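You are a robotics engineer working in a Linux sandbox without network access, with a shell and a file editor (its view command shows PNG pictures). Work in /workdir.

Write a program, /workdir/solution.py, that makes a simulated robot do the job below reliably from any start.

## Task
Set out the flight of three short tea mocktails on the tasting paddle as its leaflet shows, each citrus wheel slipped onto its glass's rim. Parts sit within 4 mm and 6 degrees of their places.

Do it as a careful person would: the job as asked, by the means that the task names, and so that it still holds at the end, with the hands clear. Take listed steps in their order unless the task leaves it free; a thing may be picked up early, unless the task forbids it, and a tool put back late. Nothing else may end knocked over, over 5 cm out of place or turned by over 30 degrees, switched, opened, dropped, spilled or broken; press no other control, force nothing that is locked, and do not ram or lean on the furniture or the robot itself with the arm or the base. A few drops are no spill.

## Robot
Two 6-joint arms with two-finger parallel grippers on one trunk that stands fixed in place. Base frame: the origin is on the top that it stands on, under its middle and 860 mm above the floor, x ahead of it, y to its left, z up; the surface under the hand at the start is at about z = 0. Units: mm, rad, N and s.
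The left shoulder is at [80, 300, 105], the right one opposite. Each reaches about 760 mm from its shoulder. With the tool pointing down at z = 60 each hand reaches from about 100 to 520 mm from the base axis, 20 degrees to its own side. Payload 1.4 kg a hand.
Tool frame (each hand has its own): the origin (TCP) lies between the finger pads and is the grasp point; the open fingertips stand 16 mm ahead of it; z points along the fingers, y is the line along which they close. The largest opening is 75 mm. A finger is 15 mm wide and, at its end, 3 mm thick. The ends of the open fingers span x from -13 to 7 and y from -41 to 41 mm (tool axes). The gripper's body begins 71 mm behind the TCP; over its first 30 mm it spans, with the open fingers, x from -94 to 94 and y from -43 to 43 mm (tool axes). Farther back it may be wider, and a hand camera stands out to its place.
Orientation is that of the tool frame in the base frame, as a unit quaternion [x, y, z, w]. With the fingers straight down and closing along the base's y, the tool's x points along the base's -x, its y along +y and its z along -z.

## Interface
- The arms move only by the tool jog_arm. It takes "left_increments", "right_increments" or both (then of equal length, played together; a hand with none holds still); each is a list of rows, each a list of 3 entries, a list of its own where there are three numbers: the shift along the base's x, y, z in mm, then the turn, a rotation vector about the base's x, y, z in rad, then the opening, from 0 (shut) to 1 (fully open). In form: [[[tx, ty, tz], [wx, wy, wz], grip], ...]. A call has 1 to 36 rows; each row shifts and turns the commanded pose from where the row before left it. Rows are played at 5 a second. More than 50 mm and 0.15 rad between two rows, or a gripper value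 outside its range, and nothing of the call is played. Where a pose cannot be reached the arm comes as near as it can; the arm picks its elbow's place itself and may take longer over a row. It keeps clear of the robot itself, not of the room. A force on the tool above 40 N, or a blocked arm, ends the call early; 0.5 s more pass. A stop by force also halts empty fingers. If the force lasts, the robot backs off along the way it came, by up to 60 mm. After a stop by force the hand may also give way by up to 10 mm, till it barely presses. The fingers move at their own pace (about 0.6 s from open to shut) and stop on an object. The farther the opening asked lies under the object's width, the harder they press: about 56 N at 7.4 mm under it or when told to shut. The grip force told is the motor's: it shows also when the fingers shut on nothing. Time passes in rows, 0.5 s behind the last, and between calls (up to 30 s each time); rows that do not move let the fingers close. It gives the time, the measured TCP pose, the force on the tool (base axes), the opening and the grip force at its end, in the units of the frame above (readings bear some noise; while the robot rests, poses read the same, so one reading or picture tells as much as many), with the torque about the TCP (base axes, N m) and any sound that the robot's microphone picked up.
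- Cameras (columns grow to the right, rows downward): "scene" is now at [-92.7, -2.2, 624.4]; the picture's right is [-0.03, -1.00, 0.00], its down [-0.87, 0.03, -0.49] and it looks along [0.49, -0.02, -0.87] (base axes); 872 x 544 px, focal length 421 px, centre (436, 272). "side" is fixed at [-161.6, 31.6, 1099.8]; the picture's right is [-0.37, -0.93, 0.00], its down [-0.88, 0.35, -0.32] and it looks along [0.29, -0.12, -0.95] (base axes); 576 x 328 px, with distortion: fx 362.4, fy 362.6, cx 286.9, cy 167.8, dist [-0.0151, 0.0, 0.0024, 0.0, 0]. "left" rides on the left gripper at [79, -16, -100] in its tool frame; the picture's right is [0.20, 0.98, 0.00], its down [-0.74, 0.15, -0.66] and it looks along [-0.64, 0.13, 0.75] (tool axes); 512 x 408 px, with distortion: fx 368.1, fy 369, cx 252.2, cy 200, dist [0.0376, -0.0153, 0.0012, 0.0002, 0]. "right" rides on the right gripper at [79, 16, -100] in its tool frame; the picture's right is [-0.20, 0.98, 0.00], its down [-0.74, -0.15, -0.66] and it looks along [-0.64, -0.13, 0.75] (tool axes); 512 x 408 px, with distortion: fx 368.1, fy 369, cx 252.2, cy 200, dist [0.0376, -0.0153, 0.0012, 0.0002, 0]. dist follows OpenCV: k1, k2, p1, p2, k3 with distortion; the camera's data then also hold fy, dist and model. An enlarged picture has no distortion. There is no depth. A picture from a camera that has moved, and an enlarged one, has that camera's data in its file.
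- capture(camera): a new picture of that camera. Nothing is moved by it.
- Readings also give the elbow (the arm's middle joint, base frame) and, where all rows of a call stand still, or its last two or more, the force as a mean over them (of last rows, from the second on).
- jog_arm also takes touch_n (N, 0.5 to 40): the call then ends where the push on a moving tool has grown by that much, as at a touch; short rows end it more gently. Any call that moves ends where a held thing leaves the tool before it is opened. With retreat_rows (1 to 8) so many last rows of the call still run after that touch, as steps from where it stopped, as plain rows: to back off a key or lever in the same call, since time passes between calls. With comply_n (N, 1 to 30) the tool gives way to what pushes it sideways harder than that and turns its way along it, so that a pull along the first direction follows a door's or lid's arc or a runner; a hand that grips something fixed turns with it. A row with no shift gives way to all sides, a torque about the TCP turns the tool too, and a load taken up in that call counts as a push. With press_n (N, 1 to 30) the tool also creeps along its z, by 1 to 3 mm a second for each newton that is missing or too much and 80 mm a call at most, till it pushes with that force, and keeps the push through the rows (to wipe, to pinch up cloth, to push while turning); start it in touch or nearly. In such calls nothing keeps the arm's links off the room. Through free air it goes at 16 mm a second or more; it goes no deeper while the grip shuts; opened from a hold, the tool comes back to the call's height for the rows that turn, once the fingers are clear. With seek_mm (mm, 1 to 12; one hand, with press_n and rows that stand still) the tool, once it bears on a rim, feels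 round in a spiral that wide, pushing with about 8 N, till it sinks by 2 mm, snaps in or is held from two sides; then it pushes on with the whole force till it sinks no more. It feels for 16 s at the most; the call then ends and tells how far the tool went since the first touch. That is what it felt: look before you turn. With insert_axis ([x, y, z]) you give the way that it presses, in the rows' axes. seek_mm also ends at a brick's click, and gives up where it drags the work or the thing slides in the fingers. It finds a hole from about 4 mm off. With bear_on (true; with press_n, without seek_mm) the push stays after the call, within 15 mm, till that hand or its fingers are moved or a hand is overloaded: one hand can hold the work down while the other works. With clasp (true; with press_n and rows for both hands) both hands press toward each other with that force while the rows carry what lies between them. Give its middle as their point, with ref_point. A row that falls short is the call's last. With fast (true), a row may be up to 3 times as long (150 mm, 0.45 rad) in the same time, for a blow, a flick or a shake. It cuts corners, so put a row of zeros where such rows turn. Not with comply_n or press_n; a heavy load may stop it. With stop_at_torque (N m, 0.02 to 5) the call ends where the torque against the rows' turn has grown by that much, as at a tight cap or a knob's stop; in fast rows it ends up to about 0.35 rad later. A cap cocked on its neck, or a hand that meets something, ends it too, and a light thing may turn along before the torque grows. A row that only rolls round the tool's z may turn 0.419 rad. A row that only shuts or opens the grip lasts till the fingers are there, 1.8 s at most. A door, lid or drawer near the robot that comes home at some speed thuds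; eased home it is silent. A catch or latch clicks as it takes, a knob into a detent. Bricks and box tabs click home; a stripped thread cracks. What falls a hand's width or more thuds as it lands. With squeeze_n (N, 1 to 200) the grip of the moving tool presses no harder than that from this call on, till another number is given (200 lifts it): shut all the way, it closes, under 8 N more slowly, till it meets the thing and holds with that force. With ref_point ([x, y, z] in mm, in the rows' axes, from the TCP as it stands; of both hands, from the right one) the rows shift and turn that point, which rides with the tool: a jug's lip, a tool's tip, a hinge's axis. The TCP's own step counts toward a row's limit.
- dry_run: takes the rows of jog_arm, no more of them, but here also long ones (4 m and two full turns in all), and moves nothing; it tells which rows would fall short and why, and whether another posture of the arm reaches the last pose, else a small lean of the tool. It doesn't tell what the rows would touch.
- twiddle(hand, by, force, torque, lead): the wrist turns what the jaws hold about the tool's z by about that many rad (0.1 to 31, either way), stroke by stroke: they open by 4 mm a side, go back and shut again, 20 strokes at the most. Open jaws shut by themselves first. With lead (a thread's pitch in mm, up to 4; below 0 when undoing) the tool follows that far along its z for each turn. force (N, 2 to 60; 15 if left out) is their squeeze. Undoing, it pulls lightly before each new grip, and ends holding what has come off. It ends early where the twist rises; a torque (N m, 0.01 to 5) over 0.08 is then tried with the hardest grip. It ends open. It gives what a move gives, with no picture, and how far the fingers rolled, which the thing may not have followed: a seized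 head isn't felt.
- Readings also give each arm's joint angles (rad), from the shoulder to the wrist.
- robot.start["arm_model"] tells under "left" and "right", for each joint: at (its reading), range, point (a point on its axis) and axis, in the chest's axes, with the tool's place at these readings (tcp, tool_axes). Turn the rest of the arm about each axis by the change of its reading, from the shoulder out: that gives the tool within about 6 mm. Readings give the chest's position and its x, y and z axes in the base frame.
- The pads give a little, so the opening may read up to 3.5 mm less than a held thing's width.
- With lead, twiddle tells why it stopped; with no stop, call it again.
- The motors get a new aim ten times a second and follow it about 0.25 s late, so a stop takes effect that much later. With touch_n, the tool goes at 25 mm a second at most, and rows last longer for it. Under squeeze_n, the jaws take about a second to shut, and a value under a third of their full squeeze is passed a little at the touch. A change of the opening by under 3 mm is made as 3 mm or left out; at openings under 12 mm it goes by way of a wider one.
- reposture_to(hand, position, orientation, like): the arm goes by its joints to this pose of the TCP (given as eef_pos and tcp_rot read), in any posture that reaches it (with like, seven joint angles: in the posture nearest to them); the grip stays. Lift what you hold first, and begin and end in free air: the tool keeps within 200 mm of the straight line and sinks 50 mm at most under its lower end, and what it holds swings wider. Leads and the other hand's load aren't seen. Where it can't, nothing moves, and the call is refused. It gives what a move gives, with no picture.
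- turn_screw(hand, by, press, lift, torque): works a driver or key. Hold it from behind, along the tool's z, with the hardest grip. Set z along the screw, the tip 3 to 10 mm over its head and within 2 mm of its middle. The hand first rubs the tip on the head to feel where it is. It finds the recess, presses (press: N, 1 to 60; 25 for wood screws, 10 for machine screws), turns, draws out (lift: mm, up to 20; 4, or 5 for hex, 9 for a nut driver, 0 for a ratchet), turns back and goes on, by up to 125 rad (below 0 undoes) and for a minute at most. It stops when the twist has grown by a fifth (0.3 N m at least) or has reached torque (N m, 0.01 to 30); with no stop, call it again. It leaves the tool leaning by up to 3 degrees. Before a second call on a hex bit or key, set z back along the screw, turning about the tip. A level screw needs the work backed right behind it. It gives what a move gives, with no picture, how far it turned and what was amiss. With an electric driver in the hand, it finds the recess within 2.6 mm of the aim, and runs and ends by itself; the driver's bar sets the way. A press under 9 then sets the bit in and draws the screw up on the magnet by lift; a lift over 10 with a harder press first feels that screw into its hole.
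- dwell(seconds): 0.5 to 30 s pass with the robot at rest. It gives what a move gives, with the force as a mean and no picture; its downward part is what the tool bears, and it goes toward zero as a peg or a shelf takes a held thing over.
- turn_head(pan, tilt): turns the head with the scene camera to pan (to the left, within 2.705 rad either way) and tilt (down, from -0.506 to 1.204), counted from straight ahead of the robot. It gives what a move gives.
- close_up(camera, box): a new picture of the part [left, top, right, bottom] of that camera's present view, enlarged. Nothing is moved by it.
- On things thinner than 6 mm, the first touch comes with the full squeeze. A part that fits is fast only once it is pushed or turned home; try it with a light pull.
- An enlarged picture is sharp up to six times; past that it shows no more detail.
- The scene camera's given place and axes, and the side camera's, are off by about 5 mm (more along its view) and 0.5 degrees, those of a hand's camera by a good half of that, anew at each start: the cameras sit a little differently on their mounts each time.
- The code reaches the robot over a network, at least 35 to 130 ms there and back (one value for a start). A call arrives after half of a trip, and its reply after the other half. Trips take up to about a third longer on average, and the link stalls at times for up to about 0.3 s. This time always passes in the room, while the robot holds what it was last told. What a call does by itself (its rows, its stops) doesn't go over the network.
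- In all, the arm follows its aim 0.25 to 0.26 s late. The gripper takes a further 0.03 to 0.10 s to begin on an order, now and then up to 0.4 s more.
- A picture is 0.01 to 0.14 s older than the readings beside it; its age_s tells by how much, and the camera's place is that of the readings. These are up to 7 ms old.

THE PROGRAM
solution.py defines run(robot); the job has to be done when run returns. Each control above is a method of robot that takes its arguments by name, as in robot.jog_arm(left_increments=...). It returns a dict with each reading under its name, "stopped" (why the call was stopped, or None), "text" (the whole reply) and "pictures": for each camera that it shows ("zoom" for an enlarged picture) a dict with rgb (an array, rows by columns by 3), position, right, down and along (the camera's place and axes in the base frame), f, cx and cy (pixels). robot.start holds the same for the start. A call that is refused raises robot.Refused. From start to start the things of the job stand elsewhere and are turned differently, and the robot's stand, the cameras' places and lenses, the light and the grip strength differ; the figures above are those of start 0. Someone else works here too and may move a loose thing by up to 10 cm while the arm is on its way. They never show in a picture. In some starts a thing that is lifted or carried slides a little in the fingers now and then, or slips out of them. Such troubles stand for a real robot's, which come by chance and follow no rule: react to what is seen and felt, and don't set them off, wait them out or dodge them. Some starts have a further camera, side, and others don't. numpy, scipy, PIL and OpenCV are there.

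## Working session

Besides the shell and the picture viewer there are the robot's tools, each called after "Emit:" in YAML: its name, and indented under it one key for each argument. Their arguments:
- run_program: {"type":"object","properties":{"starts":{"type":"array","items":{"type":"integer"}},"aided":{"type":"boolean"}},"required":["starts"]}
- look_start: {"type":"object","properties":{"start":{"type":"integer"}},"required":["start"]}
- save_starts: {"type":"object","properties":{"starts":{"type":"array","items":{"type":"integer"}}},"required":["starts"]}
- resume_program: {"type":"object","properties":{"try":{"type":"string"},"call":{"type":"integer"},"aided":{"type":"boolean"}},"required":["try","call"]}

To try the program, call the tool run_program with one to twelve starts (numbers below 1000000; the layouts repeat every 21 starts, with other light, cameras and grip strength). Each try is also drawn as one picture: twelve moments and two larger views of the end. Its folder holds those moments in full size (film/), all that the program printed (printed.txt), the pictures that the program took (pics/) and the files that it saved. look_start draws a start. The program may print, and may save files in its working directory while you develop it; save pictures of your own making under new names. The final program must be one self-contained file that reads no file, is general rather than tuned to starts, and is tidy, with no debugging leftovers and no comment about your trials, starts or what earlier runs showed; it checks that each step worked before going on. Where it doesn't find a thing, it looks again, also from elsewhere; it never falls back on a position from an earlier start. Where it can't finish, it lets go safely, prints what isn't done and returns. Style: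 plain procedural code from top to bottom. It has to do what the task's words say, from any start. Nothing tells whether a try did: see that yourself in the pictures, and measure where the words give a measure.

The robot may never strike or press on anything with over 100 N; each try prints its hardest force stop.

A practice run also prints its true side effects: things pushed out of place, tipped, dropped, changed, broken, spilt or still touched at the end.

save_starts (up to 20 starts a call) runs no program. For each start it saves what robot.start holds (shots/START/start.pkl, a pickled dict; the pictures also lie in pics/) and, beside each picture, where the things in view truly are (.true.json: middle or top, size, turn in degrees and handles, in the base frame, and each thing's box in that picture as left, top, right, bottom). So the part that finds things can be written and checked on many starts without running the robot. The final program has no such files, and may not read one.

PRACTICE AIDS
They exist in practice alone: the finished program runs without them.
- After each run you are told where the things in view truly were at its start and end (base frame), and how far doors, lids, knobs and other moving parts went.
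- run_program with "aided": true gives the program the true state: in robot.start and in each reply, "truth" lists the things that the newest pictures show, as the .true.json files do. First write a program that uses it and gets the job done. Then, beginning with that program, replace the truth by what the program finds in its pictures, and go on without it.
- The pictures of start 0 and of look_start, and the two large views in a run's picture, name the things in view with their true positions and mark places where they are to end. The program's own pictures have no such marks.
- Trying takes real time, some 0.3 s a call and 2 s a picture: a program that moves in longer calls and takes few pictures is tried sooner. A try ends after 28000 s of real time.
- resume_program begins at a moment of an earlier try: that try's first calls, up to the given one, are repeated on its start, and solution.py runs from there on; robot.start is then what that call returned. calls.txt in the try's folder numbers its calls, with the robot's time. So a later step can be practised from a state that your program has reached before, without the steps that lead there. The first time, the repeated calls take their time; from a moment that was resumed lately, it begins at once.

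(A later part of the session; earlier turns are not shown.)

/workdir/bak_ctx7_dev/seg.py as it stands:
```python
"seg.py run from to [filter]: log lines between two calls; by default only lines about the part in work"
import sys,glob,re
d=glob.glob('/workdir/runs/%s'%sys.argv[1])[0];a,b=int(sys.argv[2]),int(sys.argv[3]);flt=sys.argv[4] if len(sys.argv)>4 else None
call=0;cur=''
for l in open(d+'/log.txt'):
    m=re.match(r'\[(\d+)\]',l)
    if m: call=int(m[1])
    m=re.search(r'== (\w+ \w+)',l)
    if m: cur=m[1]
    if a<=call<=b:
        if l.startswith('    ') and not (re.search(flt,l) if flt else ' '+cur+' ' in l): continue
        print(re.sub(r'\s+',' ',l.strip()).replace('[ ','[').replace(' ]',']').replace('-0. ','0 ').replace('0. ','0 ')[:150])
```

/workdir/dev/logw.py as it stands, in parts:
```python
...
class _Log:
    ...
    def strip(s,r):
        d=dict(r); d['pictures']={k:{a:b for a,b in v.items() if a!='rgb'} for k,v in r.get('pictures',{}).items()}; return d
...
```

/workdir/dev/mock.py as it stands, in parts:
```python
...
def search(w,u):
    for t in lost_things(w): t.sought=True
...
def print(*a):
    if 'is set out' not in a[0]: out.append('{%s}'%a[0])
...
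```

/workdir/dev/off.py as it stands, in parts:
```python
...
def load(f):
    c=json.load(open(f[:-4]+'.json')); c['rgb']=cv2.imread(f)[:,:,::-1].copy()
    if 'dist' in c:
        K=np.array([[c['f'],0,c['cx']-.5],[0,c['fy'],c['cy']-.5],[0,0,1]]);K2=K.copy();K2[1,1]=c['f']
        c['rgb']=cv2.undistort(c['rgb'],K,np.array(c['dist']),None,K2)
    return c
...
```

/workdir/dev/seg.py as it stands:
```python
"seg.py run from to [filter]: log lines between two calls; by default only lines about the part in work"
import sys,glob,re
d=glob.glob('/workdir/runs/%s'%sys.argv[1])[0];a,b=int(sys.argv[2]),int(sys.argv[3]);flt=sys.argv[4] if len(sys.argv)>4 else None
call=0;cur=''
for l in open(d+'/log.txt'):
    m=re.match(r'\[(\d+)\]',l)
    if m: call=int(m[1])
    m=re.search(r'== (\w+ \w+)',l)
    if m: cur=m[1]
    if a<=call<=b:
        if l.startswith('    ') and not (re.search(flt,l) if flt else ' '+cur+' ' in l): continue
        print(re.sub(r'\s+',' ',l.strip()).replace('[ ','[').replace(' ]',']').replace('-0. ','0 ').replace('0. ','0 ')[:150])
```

```bash
cd /workdir && cat > dev/judge.py <<'E'
"judge.py run: true deviations at the end (aided runs), and the program's own messages"
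import sys,glob,pickle,re,numpy as np
for d in sorted(glob.glob('/workdir/runs/%s*'%sys.argv[1]),key=lambda d:int(d.split('start')[1])):
    L=pickle.load(open(d+'/log.pkl','rb'));T=[r['truth'] for n,k,r in L if len(r.get('truth',[]))>12]
    out=[]
    if T:
        T=T[-1];p=[t for t in T if 'paddle' in t['name']][0];a=np.radians(p['yaw']);R=np.array([[np.cos(a),-np.sin(a),0],[np.sin(a),np.cos(a),0],[0,0,1]])
        for kind,(x,y,z) in dict(flask=(0,48.7,56.5),glass=(0,-17.7,57),ball=(0,-17.7,39),wheel=(27,-17.7,98.4),card=(0,-63.9,28)).items():
            o={}
            for t in T:
                if t['name'].endswith(kind):
                    c=(np.array(t['centre'])-p['centre'])@R+(30,0,9)-(x,y,z);col=int(round(c[0]/100));e=np.linalg.norm(c-(100*col,0,0));yaw=(t['yaw']-p['yaw']+90)%180-90
                    o[col+len(o)*.01]='%.0f'%e+('' if kind=='ball' else '/%d'%t['tilt'])+('%+d'%yaw if kind=='wheel' else '')
            out.append(kind[0]+' '+' '.join(o[k] for k in sorted(o)))
    print(d.split('start')[1],' | '.join(out))
    for l in open(d+'/log.txt'):
        if re.search(r'Trying|does not sit|longer|Not |slipped|cannot|Traceback|SOUND',l): print('     ',l.strip()[:130])
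E
python3 dev/judge.py 023
```

```text
1 f 1/0 2/0 2/0 | g 0/0 1/0 1/0 | b 1 9 0 | w 3/13-2 1/13-2 2/13-2 | c 1/0 1/0 1/0
      [110] Trying again: the lemon wheel is not where it was.
      [416] Trying again: the glass 5 has slid in the fingers.
      [1064] Trying again: the red card did not go in.
11 f 1/0 1/0 1/0 | g 1/0 1/0 1/0 | b 1 1 1 | w 1/13+3 1/10+3 2/13+2 | c 2/0 1/0 1/0
      [29] Trying again: the paddle is not where it was.
      [1102] Trying again: the yellow card has slid in the fingers.
12 f 1/0 1/0 1/0 | g 1/0 2/0 1/0 | b 2 3 2 | w 1/13+3 1/13+3 1/14+2 | c 2/0 0/0 1/0
      [27] Trying again: the paddle is not where it was.
      [728] The ball 15 cannot be made out on its place, nor anywhere else.
      [1202] The ball 14 cannot be made out on its place, nor anywhere else.
13 f 3/0 2/0 1/0 | g 2/0 1/0 1/0 | b 3 1 1 | w 3/14+0 2/14-2 1/13+0 | c 2/0 2/3 1/0
      [143] Trying again: the right arm was stopped: stopped in row 4 (right hand): the held thing left the tool; the commanded pose is 
      [151] Trying again: the yellow flask has slid in the fingers.
      [153] The yellow flask has slipped out of the fingers.
      [317] Trying again: the glass 5 is not where it was.
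14 f 2/0 1/0 1/0 | g 1/0 1/0 2/0 | b 2 10 2 | w 2/13-1 1/14-1 3/13-1 | c 2/7 1/0 0/0
      [1030] The yellow card does not sit right; setting it again.
15 f 1/0 1/0 1/0 | g 0/0 1/0 0/0 | b 1 10 1 | w 0/13+3 2/13+0 1/13-1 | c 1/0 1/0 0/0
      [732] Trying again: the orange wheel did not go in.
16 f 1/0 1/0 2/0 | g 1/0 1/0 2/0 | b 0 1 1 | w 1/13-3 1/14-1 3/14+0 | c 1/0 1/0 2/0
17 f 1/0 1/0 1/0 | g 1/0 1/0 1/0 | b 2 8 2 | w 1/13+2 1/13-2 1/14-4 | c 1/0 1/0 1/0
      [682] The ball 16 cannot be made out on its place, nor anywhere else.
      [840] The lemon wheel does not sit right; setting it again.
18 f 1/0 2/0 1/0 | g 2/0 0/0 1/0 | b 2 0 1 | w 1/13+2 3/14+1 1/13+0 | c 2/0 1/0 1/0
19 f 1/0 1/0 2/0 | g 1/0 0/0 2/0 | b 2 2 2 | w 1/14+4 1/13-3 1/14+0 | c 1/0 1/0 1/0
28 f 2/0 2/0 1/0 | g 0/0 1/0 1/0 | b 1 1 10 | w 1/13+1 1/13+1 1/13-4 | c 2/0 1/0 1/0
      [748] The ball 16 cannot be made out on its place, nor anywhere else.
      [1214] The ball 16 cannot be made out on its place, nor anywhere else.
29 f 1/0 1/0 1/0 | g 1/0 0/0 0/0 | b 1 1 1 | w 2/13-1 1/13+1 2/14-5 | c 1/0 1/0 1/0
      [722] Trying again: the orange wheel has slid in the fingers.
```

```bash
cd /workdir && python3 tmp/b1.py 023 | grep -v initial | cut -c1-170; cat > tmp/b3.py <<'E'
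import sys,glob,pickle,re,numpy as np
run,a,b=sys.argv[1],int(sys.argv[2]),int(sys.argv[3]);pat=sys.argv[4]
L=pickle.load(open('/workdir/runs/%s/log.pkl'%run,'rb'));T=[r['truth'] for n,k,r in L if len(r.get('truth',[]))>12][-1]
p=[t for t in T if 'paddle' in t['name']][0];an=np.radians(p['yaw']);R=np.array([[np.cos(an),-np.sin(an),0],[np.sin(an),np.cos(an),0],[0,0,1]])
f=lambda c:(np.array(c)-p['centre'])@R+(30,0,9);x0=float(sys.argv[5]) if len(sys.argv)>5 else None
for i in range(a,b+1):
    n,k,r=L[i]
    if n!='jog_arm': continue
    h='left' if 'left_increments' in k else 'right';s=''
    for t in r['truth']:
        c=f(t['centre'])
        if re.search(pat,t['name']) and (x0 is None or abs(c[0]-x0)<50): s+=' %s %.0f,%.0f,%.0f/%d%s'%(t['name'].split()[-1][0],*c,t['tilt'],'%+d'%((t['yaw']-p['yaw']+90)%180-90) if re.search('wheel|card',t['name']) else '')
    print(i,len(k[h+'_increments']),'%.1f %.0fN'%(r[h+'_width'],r[h+'_grasp_force']),'%.0f,%.0f,%.0f'%tuple(f(r[h+'_eef_pos'])),s)
E
python3 dev/seg.py 023_start17 800 910 | grep -v "^[slr] " | head -30
```

```text
_start1 1177 release 1176 yellow card ball [ 0. -2.] [ 9. -2.] wheel z 99.0 r 28.0 tilt 13 gtilt [0, 0, 0, 0, 0, 0, 1, 1, 0]
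start15 1165 release 1164 yellow card ball [1. 0.] [9. 3.] wheel z 99.0 r 28.0 tilt 13 gtilt [0, 0, 0, 0, 0, 0, 1, 1, 0]
start17 865 release 829 lemon wheel ball [0. 1.] [ 1. -4.] wheel z 104.0 r 29.0 tilt 12 gtilt [0, 0, 0, 0, 0, 0, 1, 0, 0]
start28 1039 release 1038 green card ball [1. 0.] [10. -1.] wheel z 98.0 r 28.0 tilt 13 gtilt [0, 0, 0, 0, 0, 0, 1, 1, 0]
[810] glide 0.6 0.5 in 10
[827] glide -0.8 1.4 in 15
[829] release lemon wheel [-1.5 -0.8 -0.3 -0.5 0.4 -179.9] grip [0.6 0.8 6.2]
[838] glide 0.2 0.6 in 8
[840] sits lemon wheel False [0.6 -0.6 0.3 6.8 -1.3 -3.]
[840] The lemon wheel does not sit right; setting it again.
[840] == lemon wheel 1 left 5.5 tilt 24 t None
[842] travel right [-97.9 -511.4 222.8] miss [-1.3 0.3 -1.9]
[845] travel left [250.5 11.2 166.7] miss [-3. 2.6 0.4]
[847] WIDE lemon wheel True 0.20 0.31 0.38 0.42 0.43 0.39 [0.5 0.9 0.7 5.5 2.1 1.8] err [-2.2 9. 1.4] tilt 13/9.8
[848] travel left [268.2 -4.6 166.6] miss [2.8 -2.7 -0.2]
[857] glide -0.5 0.8 in 8
[863] glide 0.7 0.2 in 5
[864] shut 2.8 8.4
[872] glide -1.5 0.4 in 8
[875] travel left [267.3 -22.7 165.] miss [-1.4 0.2 -0.1]
[885] glide -0.7 0.5 in 8
[887] WIDE lemon wheel True 0.38 0.28 0.42 0.38 0.55 0.38 [0.3 -0.3 2. 0.7 -0.8 -1.] err [-3.6 9. 3.3] tilt 16/13.9
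[890] glide -0.4 0.5 in 3
[906] glide -0.8 0.4 in 14
[908] release lemon wheel [-1.5 0 -1.5 0.6 0 -0.7] grip [2.6 0.7 4.8]
```

```bash
cd /workdir; wc -l dev/p*.py; ls runs | tail -15
```

```text
  117 dev/p1_base.py
  216 dev/p2_shapes.py
  207 dev/p3_est.py
  226 dev/p4_see.py
  216 dev/p5_move.py
  164 dev/p6_find.py
  133 dev/p7_job.py
  306 dev/p8_run.py
   61 dev/pf.py
 1646 total
022_start7
022_start8
022_start9
023_start1
023_start11
023_start12
023_start13
023_start14
023_start15
023_start16
023_start17
023_start18
023_start19
023_start28
023_start29
```

```bash
cd /workdir; cat dev/p7_job.py dev/p8_run.py
```

```text
# ---------------------------------------------------------------- grasps

def tip_grip(x, z, tilt):
    """A grip with the middle of the fingertips at this point of a flat thing."""
    return frame((x, 0, z)) @ hand_turn(0, tilt * DEG) @ frame((0, 0, -15))


def tilted(tilts, leans):
    return [turn @ frame(turn=(0, -tilt * DEG, 0)) @ frame(turn=(lean * DEG, 0, 0))
            for lean in leans for turn in ANY_TURN for tilt in tilts]


ANY_TURN = [frame(turn=heading * DEG * UP) for heading in range(0, 360, 15)]
HALF_TURNS = [np.eye(4), frame(turn=np.pi * UP)]
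TILTS = (-15, 0, 10, 20, 27, 34, 41, 48)

# For each kind of part: the tool's poses on it; the turns that leave it the same; the poses, with their
# costs, in which it may be let go at its place; its width and the fingers' openings before the grasp and
# after it; the squeeze; how far it is lifted from its stand and lowered into its place; its axis that counts.
HANDLING = {
    "flask": Record(grips=[frame(44 * UP) @ hand_turn(0, tilt * DEG) for tilt in TILTS],
                    turns=ANY_TURN, settings=[(turn, 0) for turn in ANY_TURN],
                    width=38, before=58, after=52, squeeze=30, lift=14, entry=10, axis=2),
    "glass": Record(grips=[frame(86 * UP) @ hand_turn(0, tilt * DEG) for tilt in TILTS],
                    turns=ANY_TURN, settings=[(turn, 0) for turn in ANY_TURN],
                    width=58, before=75, after=72, squeeze=20, lift=12, entry=6, axis=2),
    "ball": Record(grips=[hand_turn(0, 0) @ frame((1, 0, -8))], turns=tilted((10, -5, 25, 40, -20, -35), (0, -12, 12)),
                   settings=[(frame(rise * UP) @ turn, 0.5 * rise) for turn in tilted((-10, 5, 15, 22, 30, 40), [0])
                             for rise in (0, 4, 8)],
                   width=30, before=44, after=35, squeeze=12, lift=15, entry=25, axis=None),
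    "wheel": Record(grips=[tip_grip(tilt / 12, 8 + abs(tilt) / 12, tilt) for tilt in (-20, -10, 0, 10, 17, 24, 31, 40)],
                    turns=HALF_TURNS,
                    settings=[(frame((-0.9, 0, -11), (0, lean * DEG, 0)) @ frame(11 * UP) @ turn, 0.6 * abs(lean - 1))
                              for turn in HALF_TURNS for lean in (1, -4, 5)],
                    width=5, before=26, after=20, squeeze=5, lift=30, entry=17, axis=1),
    "card": Record(grips=[turn @ tip_grip(x, 33.5, tilt) for turn in HALF_TURNS for x in (-22, -19, -10) for tilt in TILTS[2:7]],
                   turns=[np.eye(4)],
                   settings=[(frame((0, -0.4, 0), (lean * DEG, 0, 0)) @ turn, 1.2 * lean ** 2 + 40 * flipped)
                             for flipped, turn in enumerate(HALF_TURNS) for lean in (0, 1, 2, 3)],
                   width=2, before=20, after=6, squeeze=15, lift=18, entry=10, axis=1),
}
STAND_OFF = 45.0
HOVER = 16.0
CLEARING = drum([(55, 2), (55, 30)])


def backed(tool, distance):
    return tool @ frame((0, 0, -distance))


def chain_cost(model, stages, limit):
    """The summed cost of some poses, each with its opening and load; given up once it passes limit."""
    postures, total = [], 0.0
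    for tool, _, _ in stages:
        postures.append(joints_for(model, tool))
        if joint_room(postures[-1]) < 0.025:
            return np.inf
    for joints, (_, width, load) in zip(postures, stages):
        total += pose_cost(model, joints, width, load)
        if total >= limit:
            return np.inf
    return total


def best_taking(model, thing, source, grip):
    """The cheapest turn of a grip about a thing at source."""
    how, best = HANDLING[thing.kind], Record(cost=np.inf)
    for turn in how.turns:
        tool = source @ turn @ grip
        stages = [(tool, how.before, ()), (backed(tool, STAND_OFF / 2), how.before, ()),
                  (backed(tool, STAND_OFF), how.before, ()), (frame(how.lift * UP) @ tool, how.width, ())]
        cost = chain_cost(model, stages, best.cost)
        if cost < best.cost:
            best = Record(cost=cost, hand=model.hand, turn=turn, grip=grip)
    return best


def best_setting(model, thing, target, grip):
    """The cheapest way to let go of a thing at target, with the tool at grip on it."""
    how, best = HANDLING[thing.kind], Record(cost=np.inf)
    load = [(inv(grip), body) for body in thing.shape.solids]
    for setting, extra in how.settings:
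        tool = target @ setting @ grip
        stages = [(tool, how.after, ()), (backed(tool, 15), how.after, ()), (backed(tool, 30), how.after, ()),
                  (target @ frame((how.entry + HOVER) * UP) @ setting @ grip, how.width, load)]
        cost = extra + chain_cost(model, stages, best.cost - extra)
        if cost < best.cost:
            best = Record(cost=cost, setting=setting)
    return best


def best_carry(world, thing, source, target):
    """The hand and the grip that suit both the taking at source and the letting go at target."""
    best = Record(cost=np.inf)
    for hand in SIDE:
        model = surroundings(world, hand, thing)
        for grip in HANDLING[thing.kind].grips:
            taking = best_taking(model, thing, source, grip)
            if taking.cost < best.cost:
                taking.cost += best_setting(model, thing, target, grip).cost
                best = taking if taking.cost < best.cost else best
    return best


def place_of(world, kind, column):
    """What a part goes on, the part's pose on that, and how far over this pose it is let go."""
    if kind == "ball":
        return Record(on=world.done["glass", column], pose=frame(27 * UP), drop=51.0)
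    if kind == "wheel":
        return Record(on=world.done["glass", column], pose=frame((27, 0, 86.4), (0, 13 * DEG, 0)), drop=11.0)
    hollow = {"flask": FLASK_WELL, "glass": GLASS_WELL, "card": SLOT}[kind]
    return Record(on="paddle", pose=frame((COLUMNS[column], hollow.y, hollow.floor)), drop=0.0)


def target_of(world, place):
    return pose_of(world, place.on) @ place.pose @ frame(place.drop * UP)


def stopover(world, thing, place):
    """A free place, on the table or on a stand, by way of which a thing can get where no single carry reaches."""
    if thing.shape.stand:
        poses = [world.things[name].home.pose for (kind, _), name in world.done.items() if kind == thing.kind]
    else:
        room, spots = surroundings(world, "left", thing).room, world.random.uniform((120, -250), (400, 250), (40, 2))
        poses = [frame((x, y, thing.shape.height)) for x, y in spots if gaps([(frame((x, y, 0)), CLEARING)], room).min() > 0]
    for pose in poses:
        if best_carry(world, thing, pose, target_of(world, place)).cost < np.inf:
            plan = best_carry(world, thing, pose_of(world, thing.name), pose)
            if plan.cost < np.inf:
                return Record(on=None, pose=pose, drop=0.0), plan
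    raise Trouble(f"no way is found to bring the {thing.name} to its place")


# ---------------------------------------------------------------- taking and setting down

FINGERTIP = (0, 0, 15)


def differ(pose, other, shift, turn):
    """Whether two poses are more than so many mm or degrees apart."""
    change = inv(pose) @ other
    return norm(change[:3, 3]) > shift or norm(turn_of(change)) > turn * DEG


def shift_hand(world, hand, way, distance, **options):
    glide(world, hand, frame(distance * way) @ pose_of(world, hand), FINGERTIP, way, 5.0, **options)


def still_held(world, thing):
    """Whether a thing is in the fingers: by their opening, or by sight where it is too thin for that."""
    hand, width = thing.parent, HANDLING[thing.kind].width
    jog(world, hand, [], 4)
    allow_slip(world, thing)
    seen = look(world, [hand], [thing], 15)[0]
    if width > 4:
        return world.arms[hand].width > 0.4 * width
    seen = seen or look(world, ["scene"], [thing], 30)[0]
    return seen and (thing.shape.solids[0].planes @ np.r_[carried(grip_on(world, thing), FINGERTIP), 1]).max() < 3


def check_neighbours(world, hand, thing):
    """Makes sure that a thing, and all that stands near it on the table, is still where it was."""
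    middle = pose_of(world, thing.name)[:3, 3]
    near = [other for other in known_things(world) if other.parent is None and other is not thing
            and norm(pose_of(world, other.name)[:3, 3] - middle) < 170 + other.shape.solids[0].radius
            and all(norm(pose_of(world, other.name)[:3, 3] - place) > 12 for place in other.refuted)]
    for other, seen in zip(near + [thing], look(world, [hand, "scene"], near + [thing], 140)):
        if seen is False:
            raise lose(world, other, "is not where it was")


def take(world, thing, plan):
    how, hand, source = HANDLING[thing.kind], plan.hand, pose_of(world, thing.name)

    def grasp(distance):
        return backed(pose_of(world, thing.name) @ plan.turn @ plan.grip, distance)

    def check_unmoved():
        if differ(source, pose_of(world, thing.name), 8, 8):
            raise Trouble(f"the {thing.name} has been shifted")

    park(world, OTHER[hand])
    open_to(world, hand, how.before)
    model = arm_model(world, hand)
    travel(world, hand, raised(model, joints_for(model, grasp(STAND_OFF)), 145, 15))
    loosen(world, thing.name, spread((3, 3, 0), (0, 0, 2)))
    check_neighbours(world, hand, thing)
    check_unmoved()
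    travel(world, hand, joints_for(arm_model(world, hand), grasp(STAND_OFF)))
    for distance, tolerance in ((20, 1.2), (0, None)):
        if look(world, [hand], [thing], 30)[0] is False:
            raise shun(world, hand, lose(world, thing, "is not where it was"))
        check_unmoved()
        if glide(world, hand, grasp(distance), FINGERTIP, grasp(0)[:3, 2], 5.0, tolerance, turning=distance > 0)[0] > 4:
            raise shun(world, hand, f"the fingers were held up on their way to the {thing.name}")
    shut(world, hand, how.squeeze)
    if not -4 < world.arms[hand].width - how.width < 3:
        open_to(world, hand, how.before)
        raise lose(world, thing, "was not gripped")
    if thing.parent is None:
        thing.home = Record(on=None, pose=pose_of(world, thing.name), drop=0.0)
    world.fixtures += [(pose_of(world, thing.name), body) for body in thing.stand]
    thing.stand = []
    put(world, thing, hand, inv(plan.grip), spread(0.1, 0.1))
    shift_hand(world, hand, UP, how.lift)
    if not still_held(world, thing):
        shift_hand(world, hand, -UP, how.lift, give=4.5)
        open_to(world, hand, how.before)
        raise lose(world, thing, "did not come up with the fingers")


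def marks_of(world, place):
    return [world.things[name] for name in dict.fromkeys(("paddle", place.on)) if name and place.on]


def set_down(world, thing, place):
    """Lines a held thing up over a place by sight, lowers it and lets it go."""
    how, hand, marks, planned = HANDLING[thing.kind], thing.parent, marks_of(world, place), grip_on(world, thing)
    plan = best_setting(surroundings(world, hand), thing, target_of(world, place), planned)
    if plan.cost == np.inf:
        if place.on:
            set_down(world, thing, thing.home)
        raise Trouble(f"the {thing.name} could not be set down as it was held")

    def above(rise):
        return target_of(world, place) @ frame(rise * UP) @ plan.setting @ grip_on(world, thing)

    def offset():
        return (inv(target_of(world, place)) @ pose_of(world, thing.name))[:3, 3] - plan.setting[:3, 3]

    def lower(rise, **options):
        glide(world, hand, above(rise), inv(grip_on(world, thing))[:3, 3], -target_of(world, place)[:3, 2], 2.0, **options)

    park(world, OTHER[hand])
    travel(world, hand, joints_for(arm_model(world, hand), above(how.entry + HOVER)))
    allow_slip(world, thing)
    for attempt in range(6):
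        verdicts = look(world, [hand, "scene"], marks + [thing], 70)
        if marks and verdicts[0] is False:
            raise lose(world, marks[0], "is not where it was")
        if differ(planned, grip_on(world, thing), 7, 8) or verdicts[-1] is False and not still_held(world, thing):
            raise Trouble(f"the {thing.name} has slid in the fingers")
        askew = differ(above(offset()[2]), pose_of(world, hand), np.inf, 2)
        if attempt and norm(offset()[:2]) < 0.8 + 0.1 * attempt:
            break
        lower(how.entry + 5, tolerance=0.6, turning=askew or not attempt)
    lower(0, give=4.5)
    allow_slip(world, thing)
    look(world, [hand, "scene"], marks + [thing], 70)
    if place.on and (offset()[2] > 3 + place.drop / 3 or norm(offset()[:2]) > 4):
        raise shun(world, hand, f"the {thing.name} did not go in")
    open_to(world, hand, how.after)
    put(world, thing, place.on, place.pose @ frame(turn=turn_of(plan.setting)), spread(1.5, 3))
    thing.lost = place.on is None
    shift_hand(world, hand, -pose_of(world, hand)[:3, 2], 30)


def sits_right(world, thing, place, cameras, slant=5.7):
    """Whether a thing that was let go sits on its place; where it isn't seen there, the table is searched for it."""
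    things, axis = marks_of(world, place) + [thing], HANDLING[thing.kind].axis
    if not look(world, cameras, things, 70)[-1]:
        for hand in SIDE:
            park(world, hand)
        if not look(world, ["scene"], things, 40)[-1]:
            thing.parent, thing.lost = None, True
            survey(world)
            if thing.lost:
                print(f"The {thing.name} cannot be made out on its place, nor anywhere else.")
                put(world, thing, place.on, place.pose, spread(1.5, 3))
    off = inv(pose_of(world, place.on) @ place.pose) @ pose_of(world, thing.name)
    if axis is None:
        return norm(off[:3, 3]) < 15
    return max(norm(off[:2, 3]), off[2, 3]) < 3.8 and abs(off[axis, axis]) > np.cos(slant * DEG)


def withdraw(world, hand):
    """Gets a hand out of touch after a trouble: upward with what it still holds, else back along its fingers."""
    for thing in held_by(world, hand):
        if not still_held(world, thing):
            print(f"The {thing.name} has slipped out of the fingers.")
            thing.parent, thing.lost = None, True
    if pose_of(world, hand)[2, 3] < 140:
        shift_hand(world, hand, UP if held_by(world, hand) else -pose_of(world, hand)[:3, 2], 30)


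# ---------------------------------------------------------------- the job

# The leaflet's steps; the colours run from the paddle's far end to its handle.
STEPS = [("flask", ("red", "yellow", "green")), ("glass", (None,) * 3), ("ball", ("white",) * 3),
         ("wheel", ("orange", "lemon", "lime")), ("card", ("red", "yellow", "green"))]


def viewpoint(world, hand, target, swing):
    """Joint readings for a look at a target from above, with the arm swung about this far aside from it."""
    model, foot = surroundings(world, hand), FEET[hand][:3, 3]
    for attempt in range(400):
        aside, reach, height, tilt = (swing, 300, 165, 10 * DEG) + world.random.normal(0, (0.2, 40, 20, 0.15)) * attempt / 100
        out = np.arctan2(*(target - foot)[1::-1]) - SIDE[hand] * aside
        place = foot + (reach * np.cos(out), reach * np.sin(out), max(height, 145))
        joints = joints_for(model, frame(place) @ hand_turn(np.arctan2(*(target - place)[1::-1]), tilt))
        if joint_room(joints) > 0.04 and arm_gaps(model, joints, FULL_OPENING).min() > 28:
            return joints
    raise Trouble(f"no room for the {hand} hand to look from")


def calibrate(world, hand):
    """Learns an arm's errors by looking at the paddle from several sides."""
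    paddle, seen = world.things["paddle"], 0
    park(world, OTHER[hand])
    for swing in (0, 0.3, -0.75):
        travel(world, hand, viewpoint(world, hand, pose_of(world, "paddle")[:3, 3], swing))
        picture = take_picture(world, hand)
        observe_fingers(world, picture)
        if look(world, ["scene"], [paddle], 20)[0] is False:
            raise lose(world, paddle, "is not where it was")
        seen += bool(verdict(world, [picture], paddle))
    if seen < 2:
        raise Trouble(f"the {hand} hand's camera did not make out the paddle")
    world.arms[hand].known = True


def get_bearings(world):
    """Looks for whatever is newly lost, and gets to know the arms once the paddle is found."""
    newly_lost = any(not thing.sought for thing in lost_things(world))
    unseen = survey(world) if newly_lost else None
    for hand in SIDE:
        if not (world.arms[hand].known or world.things["paddle"].lost):
            calibrate(world, hand)
    if newly_lost:
        search(world, unseen)


def open_columns(world, kind):
    """The columns that lack a part of this kind and are ready for it."""
    return [column for column in range(3) if (kind, column) not in world.done
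            and (kind not in ("ball", "wheel") or ("glass", column) in world.done)]


def candidates(world, kind, colours):
    """The parts at hand for each open column; one that is held or sits badly comes before all others."""
    waiting = [thing for thing in known_things(world) if thing.kind == kind and thing.name not in world.done.values()]
    begun = {thing.column: [thing] for thing in waiting if thing.parent and thing.column in open_columns(world, kind)}
    return begun or {column: [thing for thing in waiting if thing.colour == colours[column]]
                     for column in open_columns(world, kind) if any(thing.colour == colours[column] for thing in waiting)}


def next_carry(world, kind, choices):
    """The part to go on with, its column, the place to bring it to, and how to take it."""
    middle = np.mean([pose_of(world, thing.name)[:3, 3] for things in choices.values() for thing in things], 0)
    places = {column: place_of(world, kind, column) for column in choices}
    for column in sorted(places, key=lambda column: -norm(target_of(world, places[column])[:3, 3] - middle)):
        if choices[column][0].parent in SIDE:
            return choices[column][0], column, places[column], None
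        plans = [best_carry(world, thing, pose_of(world, thing.name), target_of(world, places[column])) for thing in choices[column]]
        best = np.argmin([plan.cost for plan in plans])
        if plans[best].cost < np.inf:
            return choices[column][best], column, places[column], plans[best]
    column = world.random.choice(list(places))
    thing = choices[column][world.random.integers(len(choices[column]))]
    return thing, column, *stopover(world, thing, places[column])


def bring(world, kind, choices, attempt):
    """Carries one part to its place, or to a stopover, and checks how it sits there."""
    thing, thing.column, place, plan = next_carry(world, kind, choices)
    if plan:
        take(world, thing, plan)
    hand, thing.place = thing.parent, place
    set_down(world, thing, place)
    if place.on and sits_right(world, thing, place, [hand, "scene"], 4.5 if kind == "card" and attempt < 6 else 5.7):
        world.done[kind, thing.column] = thing.name
        if kind in ("flask", "glass"):
            put(world, thing, place.on, place.pose, spread((0.4, 0.4, 0.1), 0.1))
    elif place.on:
        print(f"The {thing.name} does not sit right; setting it again.")


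def set_out(world, kind, colours):
    """One step of the leaflet: brings the three parts of a kind to their places, trying again after any trouble."""
    searches = 0
    for attempt in range(20):
        if not open_columns(world, kind) or searches == 3:
            break
        try:
            get_bearings(world)
            choices = candidates(world, kind, colours)
            if choices and not world.things["paddle"].lost:
                bring(world, kind, choices, attempt)
            else:
                searches += 1
                print("Not found: " + ", ".join(thing.name for thing in lost_things(world)) + ".")
                for thing in lost_things(world):
                    thing.sought = searches == 3
        except Trouble as trouble:
            print(f"Trying again: {trouble}.")
            for hand in SIDE:
                with suppress(Trouble):
                    withdraw(world, hand)
    if open_columns(world, kind):
        clear_hands(world)


def inspect(world):
    """Looks at every part once more with the hands clear, and strikes off those that no longer sit right."""
    clear_hands(world)
    for key, name in list(world.done.items()):
        with suppress(Trouble):
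            if not sits_right(world, world.things[name], world.things[name].place, ["scene"]):
                print(f"The {name} no longer sits right.")
                del world.done[key]


def clear_hands(world):
    """Puts back what is still held, else lowers it till it stands, and parks the arms."""
    for hand in SIDE:
        for thing in held_by(world, hand):
            with suppress(Trouble):
                set_down(world, thing, thing.home)
        for thing in held_by(world, hand):
            with suppress(Trouble):
                shift_hand(world, hand, -UP, 200, give=5.0)
            with suppress(Trouble):
                thing.parent, thing.lost = None, True
                open_to(world, hand, HANDLING[thing.kind].before)
                withdraw(world, hand)
        with suppress(Trouble):
            park(world, hand)


def run(robot):
    world = new_world(robot)
    for steps in (STEPS[:3], STEPS, STEPS):
        if any(open_columns(world, kind) for kind, _ in steps):
            for kind, colours in steps:
                set_out(world, kind, colours)
            inspect(world)
    clear_hands(world)
    missing = [f"{kind} {column + 1}" for kind, _ in STEPS for column in range(3) if (kind, column) not in world.done]
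    print("Not done, counted from the paddle's far end: " + ", ".join(missing) if missing else "The flight is set out.")
```

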